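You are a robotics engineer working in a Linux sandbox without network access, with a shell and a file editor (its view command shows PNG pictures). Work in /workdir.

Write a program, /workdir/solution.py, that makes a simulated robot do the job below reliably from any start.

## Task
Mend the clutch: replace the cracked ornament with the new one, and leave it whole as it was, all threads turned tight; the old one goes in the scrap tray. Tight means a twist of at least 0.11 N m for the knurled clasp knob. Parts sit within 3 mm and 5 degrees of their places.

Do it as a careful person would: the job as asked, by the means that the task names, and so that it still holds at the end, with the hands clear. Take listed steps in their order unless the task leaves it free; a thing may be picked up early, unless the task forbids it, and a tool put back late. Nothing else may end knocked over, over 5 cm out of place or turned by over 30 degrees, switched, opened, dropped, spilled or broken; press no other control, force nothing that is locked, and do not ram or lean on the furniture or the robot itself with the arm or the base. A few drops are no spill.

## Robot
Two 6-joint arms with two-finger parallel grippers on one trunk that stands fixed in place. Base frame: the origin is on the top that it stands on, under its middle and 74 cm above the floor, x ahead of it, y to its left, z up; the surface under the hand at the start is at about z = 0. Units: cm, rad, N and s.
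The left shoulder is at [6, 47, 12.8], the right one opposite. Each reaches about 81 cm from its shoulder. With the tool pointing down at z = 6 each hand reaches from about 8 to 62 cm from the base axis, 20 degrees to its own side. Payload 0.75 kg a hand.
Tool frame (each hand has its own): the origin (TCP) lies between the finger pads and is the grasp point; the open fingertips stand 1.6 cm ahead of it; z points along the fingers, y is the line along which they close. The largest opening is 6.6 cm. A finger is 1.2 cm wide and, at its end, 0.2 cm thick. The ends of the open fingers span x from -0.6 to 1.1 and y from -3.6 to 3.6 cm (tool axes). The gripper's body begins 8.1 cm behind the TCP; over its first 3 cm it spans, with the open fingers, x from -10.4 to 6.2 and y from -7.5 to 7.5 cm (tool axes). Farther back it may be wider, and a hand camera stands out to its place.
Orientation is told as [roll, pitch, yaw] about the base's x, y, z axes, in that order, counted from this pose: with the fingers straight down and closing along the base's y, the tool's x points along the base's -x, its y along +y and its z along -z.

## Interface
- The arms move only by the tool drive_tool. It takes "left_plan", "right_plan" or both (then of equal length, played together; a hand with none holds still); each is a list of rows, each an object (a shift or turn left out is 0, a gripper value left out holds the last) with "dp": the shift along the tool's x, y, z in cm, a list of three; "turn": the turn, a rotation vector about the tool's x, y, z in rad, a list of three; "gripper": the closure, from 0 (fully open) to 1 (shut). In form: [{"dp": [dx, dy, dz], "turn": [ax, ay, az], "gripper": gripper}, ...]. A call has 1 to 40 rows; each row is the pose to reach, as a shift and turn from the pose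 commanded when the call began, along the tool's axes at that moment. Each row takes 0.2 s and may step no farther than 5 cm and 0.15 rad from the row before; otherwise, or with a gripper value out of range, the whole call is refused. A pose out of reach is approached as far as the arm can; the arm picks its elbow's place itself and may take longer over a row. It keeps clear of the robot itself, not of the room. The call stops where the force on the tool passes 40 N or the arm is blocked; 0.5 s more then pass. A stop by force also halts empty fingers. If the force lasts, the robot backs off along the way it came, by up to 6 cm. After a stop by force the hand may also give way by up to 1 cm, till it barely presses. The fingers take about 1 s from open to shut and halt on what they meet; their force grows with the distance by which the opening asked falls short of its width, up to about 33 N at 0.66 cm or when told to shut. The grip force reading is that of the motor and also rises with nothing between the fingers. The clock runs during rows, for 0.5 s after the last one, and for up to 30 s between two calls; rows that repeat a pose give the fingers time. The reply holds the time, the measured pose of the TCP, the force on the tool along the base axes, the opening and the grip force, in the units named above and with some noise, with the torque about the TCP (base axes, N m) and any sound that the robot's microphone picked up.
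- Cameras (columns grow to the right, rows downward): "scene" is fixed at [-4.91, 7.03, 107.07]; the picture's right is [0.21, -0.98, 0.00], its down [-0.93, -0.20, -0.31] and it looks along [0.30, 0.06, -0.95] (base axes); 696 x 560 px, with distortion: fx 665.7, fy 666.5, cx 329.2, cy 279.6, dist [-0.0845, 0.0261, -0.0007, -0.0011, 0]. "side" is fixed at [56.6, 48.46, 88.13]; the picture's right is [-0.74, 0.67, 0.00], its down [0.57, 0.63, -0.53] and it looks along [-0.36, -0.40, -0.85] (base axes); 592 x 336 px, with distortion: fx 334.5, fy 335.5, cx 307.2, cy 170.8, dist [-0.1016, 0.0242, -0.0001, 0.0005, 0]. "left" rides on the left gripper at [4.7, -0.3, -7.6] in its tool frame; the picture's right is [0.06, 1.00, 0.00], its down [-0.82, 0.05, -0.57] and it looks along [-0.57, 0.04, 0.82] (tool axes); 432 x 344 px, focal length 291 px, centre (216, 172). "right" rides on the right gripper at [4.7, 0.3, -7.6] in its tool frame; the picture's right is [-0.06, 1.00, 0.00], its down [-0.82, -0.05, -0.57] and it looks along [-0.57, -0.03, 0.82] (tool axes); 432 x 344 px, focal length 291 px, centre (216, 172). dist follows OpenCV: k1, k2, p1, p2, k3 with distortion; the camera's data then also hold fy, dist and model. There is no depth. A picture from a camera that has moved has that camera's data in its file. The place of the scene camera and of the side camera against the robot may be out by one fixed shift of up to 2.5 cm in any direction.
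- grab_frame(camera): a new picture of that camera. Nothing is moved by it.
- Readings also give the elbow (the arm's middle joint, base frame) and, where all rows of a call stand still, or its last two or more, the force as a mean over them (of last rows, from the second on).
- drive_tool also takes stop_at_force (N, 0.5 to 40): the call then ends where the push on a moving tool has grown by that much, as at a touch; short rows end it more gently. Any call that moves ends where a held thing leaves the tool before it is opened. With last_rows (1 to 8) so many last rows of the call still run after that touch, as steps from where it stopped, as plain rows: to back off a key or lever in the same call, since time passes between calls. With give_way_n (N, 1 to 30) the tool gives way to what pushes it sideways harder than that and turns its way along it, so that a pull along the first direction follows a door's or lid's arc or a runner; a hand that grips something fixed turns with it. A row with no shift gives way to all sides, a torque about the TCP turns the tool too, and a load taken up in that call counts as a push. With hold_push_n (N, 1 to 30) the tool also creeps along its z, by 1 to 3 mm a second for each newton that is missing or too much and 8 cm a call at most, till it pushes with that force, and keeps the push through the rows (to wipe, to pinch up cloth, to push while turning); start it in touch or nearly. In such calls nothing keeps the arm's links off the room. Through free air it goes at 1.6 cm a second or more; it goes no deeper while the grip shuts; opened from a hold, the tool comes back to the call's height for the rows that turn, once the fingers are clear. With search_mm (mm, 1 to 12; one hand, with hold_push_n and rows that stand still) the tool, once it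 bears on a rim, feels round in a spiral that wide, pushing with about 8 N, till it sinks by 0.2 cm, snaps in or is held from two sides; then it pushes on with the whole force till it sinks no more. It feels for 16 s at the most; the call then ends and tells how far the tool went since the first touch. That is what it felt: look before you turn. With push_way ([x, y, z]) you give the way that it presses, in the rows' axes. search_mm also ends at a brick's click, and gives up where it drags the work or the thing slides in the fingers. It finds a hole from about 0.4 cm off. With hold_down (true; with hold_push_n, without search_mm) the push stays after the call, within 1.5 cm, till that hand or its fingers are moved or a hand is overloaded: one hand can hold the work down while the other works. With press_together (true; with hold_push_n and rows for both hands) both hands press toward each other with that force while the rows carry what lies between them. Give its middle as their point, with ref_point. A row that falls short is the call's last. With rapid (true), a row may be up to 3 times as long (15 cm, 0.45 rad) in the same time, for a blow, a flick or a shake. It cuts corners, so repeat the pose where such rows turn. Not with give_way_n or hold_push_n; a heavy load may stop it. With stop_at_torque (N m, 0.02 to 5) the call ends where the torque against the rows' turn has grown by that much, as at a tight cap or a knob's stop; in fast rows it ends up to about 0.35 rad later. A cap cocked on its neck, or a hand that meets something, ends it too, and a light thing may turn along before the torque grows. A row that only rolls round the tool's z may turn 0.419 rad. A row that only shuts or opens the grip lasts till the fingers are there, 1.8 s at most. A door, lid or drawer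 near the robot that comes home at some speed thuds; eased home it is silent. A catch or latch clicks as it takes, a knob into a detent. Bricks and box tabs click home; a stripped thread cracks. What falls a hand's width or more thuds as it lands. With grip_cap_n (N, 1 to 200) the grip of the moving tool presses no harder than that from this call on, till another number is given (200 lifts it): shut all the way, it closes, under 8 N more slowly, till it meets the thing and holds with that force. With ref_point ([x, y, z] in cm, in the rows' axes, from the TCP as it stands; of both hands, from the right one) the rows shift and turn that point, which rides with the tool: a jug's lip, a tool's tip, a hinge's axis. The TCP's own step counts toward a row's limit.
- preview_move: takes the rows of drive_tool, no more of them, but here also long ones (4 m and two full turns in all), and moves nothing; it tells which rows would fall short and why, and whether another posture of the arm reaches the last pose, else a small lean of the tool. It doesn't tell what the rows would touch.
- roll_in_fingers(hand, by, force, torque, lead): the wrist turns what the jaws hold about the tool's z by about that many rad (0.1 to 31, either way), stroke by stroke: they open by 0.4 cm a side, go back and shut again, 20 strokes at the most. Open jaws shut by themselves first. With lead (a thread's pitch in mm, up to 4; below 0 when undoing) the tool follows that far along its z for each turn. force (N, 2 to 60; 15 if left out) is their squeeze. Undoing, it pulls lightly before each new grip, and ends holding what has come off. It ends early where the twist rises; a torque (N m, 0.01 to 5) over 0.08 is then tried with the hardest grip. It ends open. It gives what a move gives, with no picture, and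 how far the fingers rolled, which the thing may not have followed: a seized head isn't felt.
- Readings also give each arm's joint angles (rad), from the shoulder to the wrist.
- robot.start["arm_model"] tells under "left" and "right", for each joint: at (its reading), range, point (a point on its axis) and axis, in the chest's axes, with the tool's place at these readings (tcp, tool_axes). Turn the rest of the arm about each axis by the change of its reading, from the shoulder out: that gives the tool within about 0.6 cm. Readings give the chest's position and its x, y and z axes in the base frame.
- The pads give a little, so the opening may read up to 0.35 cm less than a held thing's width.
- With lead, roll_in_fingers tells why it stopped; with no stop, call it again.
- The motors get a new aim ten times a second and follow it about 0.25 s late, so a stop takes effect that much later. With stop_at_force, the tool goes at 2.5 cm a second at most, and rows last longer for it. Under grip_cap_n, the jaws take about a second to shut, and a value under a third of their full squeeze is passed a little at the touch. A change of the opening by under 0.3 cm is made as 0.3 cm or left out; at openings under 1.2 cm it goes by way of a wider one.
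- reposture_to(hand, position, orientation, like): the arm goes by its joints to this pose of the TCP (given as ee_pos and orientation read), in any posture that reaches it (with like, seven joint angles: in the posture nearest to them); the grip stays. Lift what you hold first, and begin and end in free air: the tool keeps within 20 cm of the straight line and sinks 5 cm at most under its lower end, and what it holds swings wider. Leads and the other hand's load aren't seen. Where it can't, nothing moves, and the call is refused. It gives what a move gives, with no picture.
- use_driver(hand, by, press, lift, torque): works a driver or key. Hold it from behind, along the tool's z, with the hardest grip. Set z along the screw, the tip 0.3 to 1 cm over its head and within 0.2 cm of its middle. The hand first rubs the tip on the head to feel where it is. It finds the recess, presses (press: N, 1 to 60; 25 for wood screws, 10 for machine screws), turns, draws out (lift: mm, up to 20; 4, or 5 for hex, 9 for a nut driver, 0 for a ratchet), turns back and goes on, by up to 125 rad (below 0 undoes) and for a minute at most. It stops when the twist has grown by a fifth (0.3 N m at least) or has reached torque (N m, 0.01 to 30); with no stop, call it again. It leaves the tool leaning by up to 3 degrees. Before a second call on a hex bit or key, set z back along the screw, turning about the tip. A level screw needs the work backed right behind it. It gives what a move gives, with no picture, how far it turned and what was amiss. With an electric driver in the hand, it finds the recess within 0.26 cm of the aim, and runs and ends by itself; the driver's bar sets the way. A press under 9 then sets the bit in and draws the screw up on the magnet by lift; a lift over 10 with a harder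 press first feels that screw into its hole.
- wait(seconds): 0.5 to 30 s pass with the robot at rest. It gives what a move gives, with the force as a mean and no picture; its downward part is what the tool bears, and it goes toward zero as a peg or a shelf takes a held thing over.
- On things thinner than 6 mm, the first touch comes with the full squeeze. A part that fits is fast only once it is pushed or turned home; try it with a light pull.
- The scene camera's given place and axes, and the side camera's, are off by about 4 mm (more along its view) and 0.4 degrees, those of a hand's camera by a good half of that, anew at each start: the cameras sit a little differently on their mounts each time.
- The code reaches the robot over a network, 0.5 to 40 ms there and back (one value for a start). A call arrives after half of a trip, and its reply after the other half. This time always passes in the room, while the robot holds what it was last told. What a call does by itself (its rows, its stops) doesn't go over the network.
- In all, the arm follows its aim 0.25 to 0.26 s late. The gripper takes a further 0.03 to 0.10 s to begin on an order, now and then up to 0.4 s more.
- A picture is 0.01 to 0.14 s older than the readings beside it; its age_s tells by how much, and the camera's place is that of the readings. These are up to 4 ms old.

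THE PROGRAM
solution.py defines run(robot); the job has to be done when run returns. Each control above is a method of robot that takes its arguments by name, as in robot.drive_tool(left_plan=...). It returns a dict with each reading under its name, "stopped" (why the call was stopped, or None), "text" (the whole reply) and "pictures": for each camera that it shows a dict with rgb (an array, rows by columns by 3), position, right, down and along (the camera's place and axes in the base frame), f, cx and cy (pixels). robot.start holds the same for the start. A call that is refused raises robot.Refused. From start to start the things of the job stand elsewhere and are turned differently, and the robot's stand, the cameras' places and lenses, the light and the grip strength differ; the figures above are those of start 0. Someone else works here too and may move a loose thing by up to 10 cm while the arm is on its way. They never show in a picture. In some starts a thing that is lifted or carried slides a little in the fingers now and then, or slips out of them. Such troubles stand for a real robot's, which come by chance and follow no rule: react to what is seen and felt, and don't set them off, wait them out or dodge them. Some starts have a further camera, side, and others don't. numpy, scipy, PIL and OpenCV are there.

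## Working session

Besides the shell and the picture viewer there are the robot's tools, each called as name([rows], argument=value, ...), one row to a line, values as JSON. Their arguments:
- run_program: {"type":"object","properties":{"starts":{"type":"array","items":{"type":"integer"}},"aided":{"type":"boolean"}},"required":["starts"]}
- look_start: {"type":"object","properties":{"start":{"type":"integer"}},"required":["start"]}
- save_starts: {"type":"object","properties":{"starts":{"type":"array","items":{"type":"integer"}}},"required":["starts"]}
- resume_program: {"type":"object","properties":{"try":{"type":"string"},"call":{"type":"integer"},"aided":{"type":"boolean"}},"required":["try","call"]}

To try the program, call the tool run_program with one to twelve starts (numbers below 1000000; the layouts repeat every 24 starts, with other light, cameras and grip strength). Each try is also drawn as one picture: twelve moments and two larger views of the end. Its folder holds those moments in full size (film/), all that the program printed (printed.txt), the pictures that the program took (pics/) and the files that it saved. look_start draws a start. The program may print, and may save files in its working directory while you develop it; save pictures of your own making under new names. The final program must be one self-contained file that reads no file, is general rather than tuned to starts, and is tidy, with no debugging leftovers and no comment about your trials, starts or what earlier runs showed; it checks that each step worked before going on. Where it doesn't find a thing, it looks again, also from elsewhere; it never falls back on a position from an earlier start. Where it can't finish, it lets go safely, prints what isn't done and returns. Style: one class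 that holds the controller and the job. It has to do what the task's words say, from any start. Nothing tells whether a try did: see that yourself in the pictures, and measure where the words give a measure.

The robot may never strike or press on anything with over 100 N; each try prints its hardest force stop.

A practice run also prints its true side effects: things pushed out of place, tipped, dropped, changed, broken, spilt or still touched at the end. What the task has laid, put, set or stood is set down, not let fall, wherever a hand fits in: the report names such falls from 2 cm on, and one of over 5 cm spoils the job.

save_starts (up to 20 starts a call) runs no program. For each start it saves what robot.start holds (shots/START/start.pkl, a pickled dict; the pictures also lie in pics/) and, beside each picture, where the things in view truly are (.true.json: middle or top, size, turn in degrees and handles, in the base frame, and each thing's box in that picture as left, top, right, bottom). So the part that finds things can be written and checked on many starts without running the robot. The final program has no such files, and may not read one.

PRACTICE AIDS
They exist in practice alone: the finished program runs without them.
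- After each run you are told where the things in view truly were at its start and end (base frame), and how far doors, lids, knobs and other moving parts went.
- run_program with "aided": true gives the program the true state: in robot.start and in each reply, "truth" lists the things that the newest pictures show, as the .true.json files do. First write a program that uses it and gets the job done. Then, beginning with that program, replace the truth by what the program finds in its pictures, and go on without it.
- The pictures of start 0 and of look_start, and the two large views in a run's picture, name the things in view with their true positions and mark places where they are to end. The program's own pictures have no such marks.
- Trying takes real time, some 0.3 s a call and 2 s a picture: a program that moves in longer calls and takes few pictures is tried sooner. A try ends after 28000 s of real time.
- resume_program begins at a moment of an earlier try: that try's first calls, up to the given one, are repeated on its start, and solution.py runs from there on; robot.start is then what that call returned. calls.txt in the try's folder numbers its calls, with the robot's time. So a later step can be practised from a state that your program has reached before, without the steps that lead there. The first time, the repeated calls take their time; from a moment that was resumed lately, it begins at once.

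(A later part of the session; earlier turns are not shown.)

```bash
cd /workdir; sed -n 480,960p src/main.py
```

```text
            if norm(miss) < tolerance:
                break
            slope = np.cross(axes[fine], apply(frame, point) - points[fine]) @ target[:3, :2]
            error = -solve(slope.T, miss)
            command = arm.command.copy()
            command[fine] += error + stuck * np.clip(error, -0.001, 0.001)
            self.follow(arm, command)
            stuck = abs(self.angles(arm) - before)[fine] < 0.001

    def slide(self, arm, point, target, height, tolerance=0.04, step=0.3):
        """Run a point of the tool along the z axis of `target` up or down to a height above it.

        Ends early where it comes to bear on something, and returns the height that was reached.
        """
        def level():
            return apply(inv(target) @ self.tool(arm), point)[2]

        way = np.sign(height - level())
        pressed, slack = 0.0, 1.5
        while way * (height - level()) > 0.05 and pressed < slack:
            before = level()
            stride = min(step, max(way * (height - before), 0.15))
            self.shift(arm, way * stride)
            gone = way * (level() - before)
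            if gone > 0.5 * stride:
                pressed, slack = 0.0, 0.55 if way < 0 else slack
                self.centre(arm, point, target, tolerance)
            else:
                pressed += stride - gone
        if pressed >= slack:
            self.shift(arm, -way * pressed)
        return level()

    def spin(self, arm, angle, step=0.4, **options):
        """Roll the tool about its own axis; positive tightens. Tells whether it went all the way."""
        count = int(abs(angle) / step) + 1
        arm.command = arm.command - np.r_[np.zeros(5), angle]
        return self.drive(arm, [{'turn': [0, 0, angle * row / count]} for row in range(1, count + 1)], **options)

    def open_to(self, arm, width):
        arm.part = None
        self.drive(arm, [{'gripper': max(0.0, 1 - width / FULL_OPENING)}])

    def grasp(self, arm, part):
        self.drive(arm, [{'gripper': 1.0}])
        if not self.holds(arm, part):
            raise RuntimeError(f'the fingers did not get hold of the {part.name}')
        arm.part = part

    # Planning

    def clearance(self, arm, angles):
        """The least distance of the hand and the forearm from what stands on the table."""
        frame, _, joints = chain(arm, angles)
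        hand = apply(frame, self.hand_points)
        points = np.vstack([hand, np.linspace(joints[2], joints[4], 12)])
        gaps = [norm(points[:, :2], axis=1) - np.where(points[:, 2] < 9, 5.5, 2.5),
                box_distance(points, raised(self.clutch, -6), (8.5, 2.4, 5.5)),
                box_distance(points, raised(self.clutch, -10), (10.5, 4.5, 2)),
                box_distance(points, raised(self.clutch, 1), (1, 1, 2)) + 1.5,
                np.maximum(self.look_up(self.table.from_paper, points), points[:, 2] - 27)]
        return (np.min(gaps, axis=0) - np.where(np.arange(len(points)) < len(hand), 0, 3.5)).min()

    def look_up(self, layer, points):
        return sample(layer, (points[:, :2] - self.table.points[0, 0, :2]) / self.table.cell)

    def choose_yaw(self, arm, point, lean, held, rise=0.0, wish=None):
        """The merit and yaw of the best way to have `held` at `point` and `rise` above it."""
        best = (-np.inf, None)
        for turn in np.arange(-2.4, 2.5, 0.3):
            yaw = bearing(arm, point) + turn
            frame = hand_pose(point, yaw, lean, held)
            high = posture(arm, raised(frame, rise))
            low = posture(arm, frame) if rise and high is not None else high
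            if low is not None:
                merit = (min(self.clearance(arm, low), 2.0) + 2 * min(high[2] - 0.75, 0) - abs(lean)
                         - 0.15 * abs(turn) + (wish(yaw) if wish else 0))
                best = max(best, (merit, yaw), key=lambda choice: choice[0])
        return best

    def broadside(self, yaw):
        """A wish for the camera to face the clutch's long side, where it sees the most."""
        return -abs(self.clutch[:2, 0] @ (np.cos(yaw), np.sin(yaw)))

    def plan(self, part, places, arms, leans=(0, 0.15, 0.3, 0.45, 0.6, -0.3)):
        """The arm, the lean of its tool and a yaw for each place that suit the part best."""
        best = SimpleNamespace(merit=-np.inf)
        for arm, lean in product(arms, leans):
            merits, yaws = zip(*(self.choose_yaw(arm, place, lean, part.grip, 4.5,
                                                 self.broadside if place[2] > PLATE_HEIGHT else None)
                                 for place in places))
            merit = min(merits) + 0.1 * sum(merits)
            if merit > best.merit:
                best = SimpleNamespace(merit=merit, arm=arm, lean=lean, yaws=yaws)
        if best.merit < -3:
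            raise RuntimeError(f'no arm can take the {part.name} there')
        return best

    def aloft(self, arm, angles):
        """The posture above this one from which the hand passes over everything."""
        frame = forward(arm, angles)
        frame = raised(frame, max(arm.floor + TRAVEL_HEIGHT - frame[2, 3], 0))
        heading = bearing(arm, frame[:3, 3])
        for lean in np.arange(0, 0.7, 0.1):
            target = frame.copy()
            target[:3, :3] = (pose(turn=(lean * np.sin(heading), -lean * np.cos(heading), 0)) @ frame)[:3, :3]
            high = inverse(arm, target, angles)
            if high[2] > 0.3 and abs(forward(arm, high) - target).max() < 0.01:
                return high
        raise RuntimeError(f'the {arm.name} arm cannot rise here')

    def travel(self, arm, target):
        """Go up, over and down to a pose, by way of open ground where the straight line is tight."""
        goal, here = posture(arm, target), self.angles(arm) + arm.offsets
        if goal is None:
            raise RuntimeError(f'the {arm.name} arm does not reach that far')
        up, over = self.aloft(arm, here), self.aloft(arm, goal)
        routes = [[goal], [up, over, goal]]
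        for share in (0.5, 0.8):
            point = (forward(arm, up) * (1 - share) + forward(arm, over) * share)[:3, 3]
            between = posture(arm, hand_pose((22, *point[1:]), bearing(arm, point), 0.3))
            routes += [[up, between, over, goal]] if between is not None else []
        if norm((target - self.tool(arm))[:2, 3]) > 4:
            routes.pop(0)

        def gap(route):
            legs = zip([here] + route, route)
            return round(min(1.5, *(self.clearance(arm, angles) for leg in legs for angles in line(arm, *leg, 2))), 1)

        for angles in max(routes, key=gap) if self.table else routes[0]:
            if abs(angles - here).max() > 0.01:
                self.move(arm, angles)
                here = angles

    def park(self, arm):
        if abs(self.angles(arm) + arm.offsets - arm.home).max() > 0.15:
            self.travel(arm, forward(arm, arm.home))

    def use(self, arm):
        """Clear the way for an arm, and calibrate it when it is first needed."""
        for other in self.arms:
            if other is not arm:
                self.park(other)
        if arm.clutch is None:
            self.calibrate(arm)

    def face(self, arm, point, distance, turn=0.0):
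        """Point the hand's camera at a point, from about `turn` off the arm's own direction."""
        held, heading = apply(arm.mount, (0, -0.08 * distance, distance)), bearing(arm, point) + turn
        choices = [(*self.choose_yaw(arm, point, lean, held, wish=lambda yaw: -0.6 * abs(yaw - heading)), lean)
                   for lean in (0, 0.2, 0.4)]
        merit, yaw, lean = max(choices, key=lambda choice: choice[0])
        if merit < -3:
            raise RuntimeError(f'the {arm.name} hand cannot look there')
        self.travel(arm, hand_pose(point, yaw, lean, held))

    # Seeing

    def view(self, camera, height):
        """A fresh map of the work area from a fixed camera."""
        picture = self.grab(camera)
        return overhead(picture, pose(self.cameras[camera]) @ camera_pose(picture), (25, 0, height), 48, 0.15)

    def survey(self):
        """Find the clutch with the fixed cameras, and map the bare table and the paper things."""
        sightings = {}
        for camera in self.cameras:
            view = self.view(camera, PLATE_HEIGHT + TOP)
            evidence = 2.0 * coloured(view, 'pink') - 1
            score, frame = match(view, evidence, clutch_pattern, 10, np.arange(0, 2 * np.pi, np.pi / 36))
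            if score > 0.4:
                sightings[camera] = raised(frame, -TOP)
        if not sightings:
            raise RuntimeError('the clutch is not to be seen')
        self.clutch = next(iter(sightings.values()))
        self.map_table()
        return sightings

    def map_table(self):
        table = self.view('scene', 0)
        paper = cv2.morphologyEx(coloured(table, 'paper'), cv2.MORPH_OPEN, disc(table, 1.0))
        bare = cv2.morphologyEx(coloured(table, 'wood'), cv2.MORPH_CLOSE, disc(table, 0.3))
        table.from_paper = cv2.distanceTransform(1 - paper, cv2.DIST_L2, 3) * table.cell
        table.room = cv2.distanceTransform(bare, cv2.DIST_L2, 3) * table.cell
        self.table = table

    def calibrate(self, arm):
        """Find the camera's place on the hand, the joints' offsets and the clutch's place."""
        self.open_to(arm, FULL_OPENING)
        picture = self.grab(arm.name)
        fingers = fit_edges(picture, -channels(picture).max(0) / 8, finger_edges,
                            lambda x: inv(nudged(arm.mount, x)), spread((0.15, 0.15, 0.3), 0.004), (16, 8, 4, 2, 2))
        if fingers.share < 0.6:
            raise RuntimeError(f'the {arm.name} camera does not show its fingers')
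        arm.mount = nudged(arm.mount, fingers.x)
        prior = block_diag(spread(0.012, 0.05), fingers.covariance + spread(0.03, 0.001),
                           spread((3, 3, 0.5), (0.003, 0.003, 0.2)))
        good = 0
        for turn, distance in ((0, 24), (1.0, 19), (-1.0, 19), (0.5, 27), (-0.5, 22), (1.5, 22)):
            self.face(arm, self.clutch[:3, 3], distance, turn)
            good += self.watch_clutch(arm) if good else self.first_sight(arm, prior)
            if good == 3:
                arm.floor = arm.clutch[2, 3] - PLATE_HEIGHT
                return
        arm.clutch = None
        raise RuntimeError(f'the {arm.name} camera does not make out the clutch')

    def fit_clutch(self, arm, picture, clutch, prior, widths, start=None):
        """Fit changes of the joint offsets, the camera's place and the clutch's pose to a picture."""
        red, green, blue = channels(picture)
        dark = cv2.dilate((np.max([red, green, blue], axis=0) < 70).astype(np.uint8), np.ones((7, 7)))
        angles = self.angles(arm) + arm.offsets

        def usable(points, pixels):
            clear = sample(dark, pixels) == 0
            if arm.part:
                middle = apply(inv(arm.mount), arm.held[:3, 3])
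                clear &= ~hidden(points, np.zeros(3), middle, arm.part.width / 2 + 0.3)
            return clear

        def place(x):
            return inv(forward(arm, angles + x[:6]) @ nudged(arm.mount, x[6:12])) @ nudged(clutch, x[12:])

        return fit_edges(picture, (blue - green) / 8, clutch_edges, place, prior, widths, start, usable)

    def adopt(self, arm, clutch, fit):
        """Take over a fit of the clutch if it is a good one, and tell whether it was."""
        if fit.share < 0.6 or fit.hits < 35:
            return False
        arm.offsets = arm.offsets + fit.x[:6]
        arm.mount = nudged(arm.mount, fit.x[6:12])
        arm.clutch = self.clutch = nudged(clutch, fit.x[12:])
        arm.doubt = fit.covariance
        return True

    def first_sight(self, arm, prior):
        """Make out the clutch with an arm whose wrist may still be off by several degrees."""
        picture, tries = self.grab(arm.name), []
        for roll, pitch, flip in product((0, -0.06, 0.06), (0, -0.06, 0.06), (0, np.pi)):
            offsets, clutch = np.array([0, 0, 0, roll, pitch, 0]), self.clutch @ pose(turn=(0, 0, flip))
            camera = forward(arm, self.angles(arm) + arm.offsets + offsets) @ arm.mount
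            view = overhead(picture, camera, apply(clutch, (0, 0, TOP)), 18, 0.15)
            evidence = (2.0 * coloured(view, 'pink') - 1) * (view.tints[..., 2] > 70)
            yaw = np.arctan2(clutch[1, 0], clutch[0, 0])
            frame = match(view, evidence, clutch_pattern, 10, yaw + np.linspace(-0.2, 0.2, 11))[1]
            change = inv(clutch) @ raised(frame, -TOP)
            start = np.r_[offsets, np.zeros(6), change[:3, 3], turn_of(change)]
            tries.append((clutch, self.fit_clutch(arm, picture, clutch, prior, (8, 5, 3, 2, 2), start)))
        return self.adopt(arm, *max(tries, key=lambda entry: entry[1].hits * entry[1].share))

    def watch_clutch(self, arm, picture=None, touched=False):
        """Bring the clutch's pose up to date; it has some play in its holder."""
        picture = picture or self.grab(arm.name)
        play = spread(0.25, 0.015) if touched else spread(0.04, 0.002)
        prior = arm.doubt + block_diag(np.zeros((12, 12)), play)
        fits = [self.fit_clutch(arm, picture, arm.clutch, prior, widths)
                for widths in ((4, 3, 2, 2), (12, 8, 5, 3, 2, 2))]
        return self.adopt(arm, arm.clutch, max(fits, key=lambda fit: fit.hits))

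    def fit_part(self, arm, picture, part, guess, prior):
        """A part's pose in the tool frame, starting from a guess at it, or None."""
        red, green, blue = channels(picture)
        image = 40 * (red - blue) / (red + blue + 30) if part is self.knob else ((green + blue) / 2 - red) / 6

        def usable(points, _pixels):
            return abs(apply(arm.mount, points)[:, 1]) < (self.opening(arm) / 2 - 0.05 if arm.part else np.inf)

        fits = [fit_edges(picture, image, lambda eye: part_edges(part, eye),
                          lambda x: inv(arm.mount) @ nudged(guess, x), prior, widths, usable=usable)
                for widths in ((5, 3, 2, 2), (16, 10, 6, 4, 2, 2))]
        fit = max(fits, key=lambda fit: fit.hits)
        return nudged(guess, fit.x) if fit.share > 0.45 and fit.hits > 25 else None

    def watch_held(self, arm, picture=None):
        """Measure anew how the part sits in the fingers."""
        held = self.fit_part(arm, picture or self.grab(arm.name), arm.part, arm.held, spread(0.3, 0.05))
        if held is not None:
            arm.held = held
        return held is not None

    def spot(self, arm, part, near):
        """The middle of a part that lies on the table near a point, by the hand's camera, or None."""
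        picture, tool = self.grab(arm.name), self.tool(arm)
        view = overhead(picture, tool @ arm.mount, (*near[:2], arm.floor + HALF_HEIGHT), 14, 0.08)
        area = part.width ** 2
        for point in sorted(patches(view, part.colour, 0.3 * area, 1.6 * area), key=lambda p: norm(p - near)):
            found = self.fit_part(arm, picture, part, inv(tool) @ pose(point), spread((0.4, 0.4, 0.25), 0.002))
            if found is not None:
                return (tool @ found)[:3, 3]
        return None

    def find(self, part):
        """The middle of a part that lies on the table, by the fixed cameras."""
        for camera in self.cameras:
            area = part.width ** 2
            found = patches(self.view(camera, HALF_HEIGHT), part.colour, 0.3 * area, 1.6 * area)
            if found:
                return found[0]
        raise RuntimeError(f'the {part.name} is not to be seen')

    def find_tray(self, view):
        """The pose of the tray's floor on a map, or None."""
        evidence = 1.0 * coloured(view, 'red') - coloured(view, 'wood')
        score, frame = match(view, evidence, tray_pattern, 11, np.arange(0, np.pi, np.pi / 24))
        return raised(frame, TRAY_FLOOR - 1.5) if score > 0.4 else None

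    def free_spot(self, arm):
        """A roomy place on the bare table, near the clutch, for a part to wait."""
        points = self.table.points[::14, ::14].reshape(-1, 3) + (0, 0, arm.floor + HALF_HEIGHT)
        room = self.look_up(self.table.room, points)
        merits = (np.minimum(room, 7) - 0.15 * norm((points - self.clutch[:3, 3])[:, :2], axis=1)
                  - 0.3 * np.maximum(abs(norm((points - arm.points[0])[:, :2], axis=1) - 36) - 10, 0))
        for point in points[np.argsort(-merits)[:40]]:
            if self.choose_yaw(arm, point, 0, self.knob.grip, 4.5)[0] > 1.5:
                return point
        raise RuntimeError('there is no free place on the table')

    # Handling

    def pick_up(self, arm, part, point, lean):
        """Take a part off the table and lift it a little."""
        self.open_to(arm, FULL_OPENING)
        self.face(arm, point, 20)
        point = self.spot(arm, part, point)
        for _ in range(3):
            if point is None:
                raise RuntimeError(f'the {part.name} is not where it was')
            yaw = self.plan(part, [point], [arm], [lean]).yaws[0]
            hover = hand_pose(point + (0, 0, 3), yaw, lean, part.grip)
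            self.travel(arm, hover)
            self.settle(arm, hover)
            expected, point = point, self.spot(arm, part, point)
            if point is not None and norm(point - expected) < 0.8:
                break
        else:
            raise RuntimeError(f'the {part.name} does not keep still')
        self.settle(arm, hand_pose(point + (0, 0, 1), yaw, lean, part.grip))
        self.slide(arm, part.grip, pose(point), 0, 0.05, 0.4)
        arm.held = inv(self.tool(arm)) @ pose(point)
        self.grasp(arm, part)
        self.shift(arm, 3)
        self.watch_held(arm)

    def put_down(self, arm, point, yaw, lean):
        """Lower the held part till it stands at `point`, let go and rise."""
        part, middle = arm.part, arm.held[:3, 3]
        hover = hand_pose(point + (0, 0, 2), yaw, lean, middle)
        self.travel(arm, hover)
        self.settle(arm, hover, 0.25)
        self.slide(arm, middle, pose(point), -1, 0.3, 0.4)
        self.open_to(arm, part.width + 1.4)
        self.shift(arm, 5)

    def seat(self, arm, part, height=0.0):
        """The pose of a part on the stud, `height` above its seat."""
        return arm.clutch @ pose((0, 0, part.seat + height))

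    def reach_stud(self, arm, part, yaw, lean, height=0.0):
        """Put the open fingers round a part that sits on the stud."""
        def target(rise):
            return hand_pose(self.seat(arm, part, height + rise)[:3, 3], yaw, lean, part.grip)

        self.open_to(arm, FULL_OPENING)
        self.travel(arm, target(3))
        self.watch_clutch(arm, touched=True)
        self.settle(arm, target(1))
        self.watch_clutch(arm)
        self.slide(arm, part.grip, self.seat(arm, part, height), 0)
        arm.held = inv(self.tool(arm)) @ self.seat(arm, part, height)

    def offer(self, arm, yaw, lean, depth):
        """Lower the held part onto the stud; tells whether it sank `depth` below the stud's top."""
        part = arm.part
        clear = STUD_LENGTH + HALF_HEIGHT - part.seat

        def foot():
            return apply(arm.held, (0, 0, -HALF_HEIGHT))

        def look(touched=False):
            picture = self.grab(arm.name)
            self.watch_held(arm, picture)
            self.watch_clutch(arm, picture, touched)

        def target(rise):
            frame = hand_pose(self.seat(arm, part, clear + rise)[:3, 3], yaw, lean, arm.held[:3, 3])
            askew = np.cross((frame @ arm.held)[:3, 2], arm.clutch[:3, 2])
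            point = apply(frame, arm.held[:3, 3])
            return pose(point, askew) @ pose(-point) @ frame

        self.travel(arm, target(1.8))
        look(True)
        self.settle(arm, target(1.5))
        look()
        self.slide(arm, foot(), arm.clutch, STUD_LENGTH + 0.35)
        look()
        self.centre(arm, foot(), arm.clutch, 0.03)
        self.slide(arm, foot(), arm.clutch, -1)
        look(True)
        return apply(inv(arm.clutch) @ self.tool(arm), foot())[2] < STUD_LENGTH - depth

    # The job

    def take_knob_off(self, arm):
        knob = self.knob
        heading = bearing(arm, arm.clutch[:3, 3])
        self.reach_stud(arm, knob, heading - STROKE / 2, 0, 0.1)
        for stroke in range(8):
            if stroke:
                self.open_to(arm, knob.width + 1.2)
                self.spin(arm, STROKE)
            self.grasp(arm, knob)
            self.spin(arm, -STROKE)
        self.slide(arm, arm.held[:3, 3], arm.clutch, 5.2)
        picture = self.grab(arm.name)
        self.watch_held(arm, picture)
        self.watch_clutch(arm, picture, True)
        knob.place = self.free_spot(arm)
        self.put_down(arm, knob.place, self.plan(knob, [knob.place], [arm], [0]).yaws[0], 0)

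    def scrap_old_ornament(self):
        old = self.old
        plan = self.plan(old, [apply(self.clutch, (0, 0, old.seat)), apply(self.tray, (0, 0, HALF_HEIGHT))], self.arms)
        arm = plan.arm
        self.use(arm)
        self.reach_stud(arm, old, plan.yaws[0], plan.lean)
        self.grasp(arm, old)
        self.slide(arm, arm.held[:3, 3], arm.clutch, 4.6, 0.06)
        self.watch_clutch(arm, touched=True)
        self.face(arm, self.tray[:3, 3], 24)
        view = overhead(self.grab(arm.name), self.tool(arm) @ arm.mount, (*self.tray[:2, 3], arm.floor + 1.5), 24, 0.2)
        tray = self.find_tray(view)
        if tray is not None:
            self.tray = tray
        point = apply(self.tray, (0, 0, HALF_HEIGHT))
        self.put_down(arm, point, self.plan(old, [point], [arm], [plan.lean]).yaws[0], plan.lean)

    def fit_new_ornament(self):
        new = self.new
        for arm in self.arms:
            self.park(arm)
        point = self.find(new)
        plan = self.plan(new, [point, apply(self.clutch, (0, 0, new.seat))], self.arms)
        arm = plan.arm
        self.use(arm)
        self.pick_up(arm, new, point, plan.lean)
        if not self.offer(arm, plan.yaws[1], plan.lean, STUD_LENGTH - 0.25):
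            raise RuntimeError('the ornament does not go onto the stud')
        self.open_to(arm, new.width + 1.6)
        self.shift(arm, 4)

    def put_knob_on(self, arm):
        knob = self.knob
        self.use(arm)
        self.pick_up(arm, knob, knob.place, 0)
        yaw = max(bearing(arm, arm.clutch[:3, 3]) + np.arange(0.6, 2.7, 0.2), key=self.broadside)
        self.offer(arm, yaw, 0, 0.1)

    def mend(self):
        for arm in self.arms:
            self.park(arm)
        sightings = self.survey()
        self.tray = self.find_tray(self.view('scene', 1.5))
        arm = min(self.arms, key=lambda arm: norm((self.clutch[:3, 3] - arm.points[0])[:2]))
        self.use(arm)
        self.cameras['scene'] = (arm.clutch - sightings['scene'])[:3, 3] * (1, 1, 0)
        self.tray = pose(self.cameras['scene']) @ self.tray
        self.take_knob_off(arm)
        self.scrap_old_ornament()
        self.fit_new_ornament()
        self.put_knob_on(arm)


def run(robot):
    ClutchMender(robot).mend()
```

```bash
cd /workdir; cat src/debug.py; cat src/mk.sh; cat dev/common.py dev/lg.py; ls -t dev | head -20
```

```text
# ================================================================ development wrapper
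import pickle, time, traceback
np.set_printoptions(precision=2, suppress=True, linewidth=200)
class Spy:
    def __init__(s, robot): s.r = robot; s.start = robot.start; s.Refused = robot.Refused; s.log = [('start', {}, robot.start)]; s.truth = {}; s.note(robot.start); s.t = 0
    def note(s, rep):
        for t in rep.get('truth', []):
            if 'centre' in t: s.truth[t['name']] = t
        s.t = rep.get('time', getattr(s, 't', 0))
    def __getattr__(s, name):
        def call(**k):
            rep = getattr(s.r, name)(**k); s.log.append((name, k, rep)); s.note(rep)
            if rep.get('stopped') or any('reach' in key for key in rep): print('      !!', len(s.log) - 1, name, rep.get('stopped'), [key for key in rep if 'reach' in key])
            return rep
        return call
def brief(v):
    if isinstance(v, SimpleNamespace):
        if hasattr(v, 'name'): return v.name
        return '{' + ' '.join(f'{k}={brief(x)}' for k, x in vars(v).items() if k not in ('covariance', 'tints', 'points', 'x')) + '}'
    if isinstance(v, np.ndarray): return f'T{v[:3, 3]}z{np.degrees(v[:2, 2]).round(1)}' if v.shape == (4, 4) else str(v) if v.size < 8 else '..'
    if isinstance(v, dict): return '..'
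    if isinstance(v, (list, tuple)): return '[' + ','.join(brief(x) for x in v) + ']'
    if isinstance(v, (float, np.floating)): return f'{v:.2f}'
    return '..' if callable(v) else str(v)
FITS = []
_fit = fit_edges
def fit_edges(*a, **k):
    f = _fit(*a, **k); FITS.append(f); return f
QUIET = set('angles tool opening grab holds drive follow move shift clearance look_up choose_yaw broadside aloft seat make_arm fit_clutch adopt fit_part view centre open_to twist'.split())
depth = [0]
def trace(name, fn):
    def w(self, *a, **k):
        n = len(self.robot.log); depth[0] += 1; del FITS[:]; out = 'RAISED'
        arm = a[0] if a and hasattr(a[0], 'mount') else None
        if name.startswith(('watch', 'spot', 'first')) and arm is not None: self.robot.log.append(('state', {'name': name}, {'state': pickle.dumps(arm), 'args': brief(a[1:])})); self.robot.extra = getattr(self.robot, '__dict__').get('extra', 0) + 1
        n -= self.robot.__dict__.get('extra', 0) - (1 if name.startswith(('watch', 'spot', 'first')) and arm is not None else 0)
        try:
            out = fn(self, *a, **k); return out
        finally:
            depth[0] -= 1; s = ''; r = self.reading; T = self.robot.truth
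            if name.startswith(('watch', 'spot', 'first', 'stand')) and FITS:
                f = max(FITS, key=lambda f: f.hits); s += f' hits {f.hits} share {f.share:.2f}'
            if name in ('watch_clutch', 'first_sight') and arm.clutch is not None: s += f' clutch {brief(arm.clutch)} sd {np.sqrt(np.diag(arm.doubt))[12:15]}'
            if name == 'calibrate': s += f' dq {np.degrees(arm.offsets)} floor {arm.floor:.2f}'
            if name in ('watch_held', 'watch_clutch', 'slide', 'spin', 'grasp') and arm.part and arm.clutch is not None:
                rel = inv(arm.clutch) @ self.tool(arm) @ arm.held
                if name == 'watch_held': s += f' held {brief(arm.held)}'
                tn = {'knob': 'knurled clasp knob', 'new ornament': 'ornament'}.get(arm.part.name, arm.part.name)
                if norm(rel[:2, 3]) < 3:
                    s += f' rel {(self.tool(arm) @ arm.held - arm.clutch)[:3, 3]} tilt {np.degrees(np.arccos(min(rel[2, 2], 1))):.1f}'
                    if tn in T and 'box clutch' in T and 'truth' in r: s += f' TRUE {np.array(T[tn]["centre"]) - T["box clutch"]["centre"] - (0, 0, 4.1)} tilt {T[tn]["tilt"]} yaw {T[tn]["yaw"]} cl {T["box clutch"]["centre"]} {T["box clutch"]["tilt"]}'
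                elif tn in T and 'truth' in r: s += f' TRUE {T[tn]["centre"]} tilt {T[tn]["tilt"]}'
            if name in ('spin', 'grasp'): s += f' open {self.opening(arm)} F {r[arm.name + "_contact_force"]} M {r[arm.name + "_moment"]}'
            if name == 'settle': s += f' miss {(self.tool(arm) - a[1])[:3, 3]} {np.degrees(turn_of(inv(a[1]) @ self.tool(arm)))}'
            m = len(self.robot.log) - self.robot.__dict__.get('extra', 0)
            print(f'{"  " * depth[0]}[{n}-{m - 1} t{self.robot.t:.0f}] {name}({",".join(brief(x) for x in a)}) -> {brief(out)}{s}')
    return w
for _n, _f in list(vars(ClutchMender).items()):
    if callable(_f) and not _n.startswith('_') and _n not in QUIET: setattr(ClutchMender, _n, trace(_n, _f))
def run(robot):
    spy = Spy(robot); t = time.time(); job = None
    try:
        job = ClutchMender(spy); (experiment if 'experiment' in globals() else ClutchMender.mend)(job)
    except Exception: traceback.print_exc(); print(traceback.format_exc())
    print('real', round(time.time() - t), 'cpu', round(time.process_time()), 'sim', spy.t)
    pickle.dump(spy.log, open('log.pkl', 'wb'))
    if job: pickle.dump({k: v for k, v in vars(job).items() if k != 'robot'}, open('job.pkl', 'wb'))
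#!/bin/bash
# usage: mk.sh [experiment file]
cd /workdir/src; cat main.py debug.py $1 > ../solution.py; python3 -m py_compile ../solution.py && echo built
import pickle, json, glob, numpy as np, cv2
def load(i):
    s=pickle.load(open(f'/workdir/shots/{i}/start.pkl','rb'))
    T={}
    for f in glob.glob(f'/workdir/shots/{i}/pics/*.true.json'):
        for t in json.load(open(f))['things']:
            if 'centre' in t: T[t['name']]=t
    return s,T
def save(p,rgb): cv2.imwrite(p,cv2.cvtColor(np.ascontiguousarray(rgb),cv2.COLOR_RGB2BGR))
def grid(ims,n):
    h=max(i.shape[0] for i in ims); w=max(i.shape[1] for i in ims)
    rows=(len(ims)+n-1)//n
    o=np.zeros((rows*h,n*w,3),np.uint8)
    for k,i in enumerate(ims):
        o[k//n*h:k//n*h+i.shape[0],k%n*w:k%n*w+i.shape[1]]=i
    return o
def proj(p,X):
    X=np.atleast_2d(X)-p['position']
    x=X@p['right']; y=X@p['down']; z=X@p['along']
    x=x/z;y=y/z
    if 'dist' in p:
        k1,k2,p1,p2,k3=p['dist']; r2=x*x+y*y; g=1+k1*r2+k2*r2*r2+k3*r2**3
        x,y=x*g+2*p1*x*y+p2*(r2+2*x*x), y*g+p1*(r2+2*y*y)+2*p2*x*y
    return np.c_[p['cx']+p['f']*x,p['cy']+p.get('fy',p['f'])*y]
def crop(im,c,r,s):
    im=cv2.copyMakeBorder(im,300,300,300,300,0)
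    u,v=int(round(c[0]))+300,int(round(c[1]))+300
    u=np.clip(u,r,im.shape[1]-r);v=np.clip(v,r,im.shape[0]-r)
    return cv2.resize(im[v-r:v+r,u-r:u+r],None,fx=s,fy=s,interpolation=cv2.INTER_CUBIC)
def rlog(d): return pickle.load(open(glob.glob(f'/workdir/runs/{d}*/log.pkl')[0],'rb'))
def pics(L,cam=None):
    return [(t,c,p) for t,r in L for c,p in r.get('pictures',{}).items() if cam is None or c in cam]
import sys; sys.path.insert(0,'/workdir/src')
from common import *
import main as M
from main import *
np.set_printoptions(precision=3,suppress=True,linewidth=180)
TN={'knob': 'knurled clasp knob', 'new ornament': 'ornament','cracked ornament':'cracked ornament'}
def frames(run):
    """pictures with the readings before them and the arm state after them"""
    L=rlog(run); out=[]; last=None; n=-1; T={}
    for i,(name,k,r) in enumerate(L):
        if name=='state': continue
        n+=1
        for t in r.get('truth',[]):
            if 'centre' in t: T[t['name']]=t
        if 'left_ee_pos' in r: last=r
        if name=='grab_frame':
            cam=k['camera']; st=None
            if cam in ('left','right'):
                c=[j for j in range(len(L)) if L[j][0]=='state' and pickle.loads(L[j][2]['state']).name==cam]
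                nxt=next((j for j in range(i+1,len(L)) if L[j][0]=='drive_tool'),len(L))
                a=[j for j in c if j>nxt]; b=[j for j in c if j<nxt]
                st=(pickle.loads(L[b[-1]][2]['state']) if b else None,pickle.loads(L[a[0]][2]['state']) if a else None)
            out.append(SimpleNamespace(n=n,cam=cam,p=r['pictures'][cam],read=last,T=dict(T),before=st and st[0],after=st and st[1]))
    return L[0][2],out
class Fake:
    def __init__(s,st): s.start=st
def over(p,pts,c=None,r=90,s=4,col=(255,0,0),gamma=1):
    u=project(p,pts); c=np.round(u.mean(0) if c is None else c).astype(int)
    im=crop((255*(p['rgb']/255.)**gamma).astype(np.uint8),c,r,s)
    for q in (u-c+r+.5)*s-.5: cv2.circle(im,tuple(np.round(q).astype(int)),1,col,-1)
    return im
W.pkl
g0.png
stones3.py
stones2.py
V3.pkl
stones.py
lg.py
t_survey.py
col.py
V2.pkl
fing.py
g1.png
hy.py
ba3.py
kin.py
V.pkl
ba2.py
geo.py
h.png
ba.py
```

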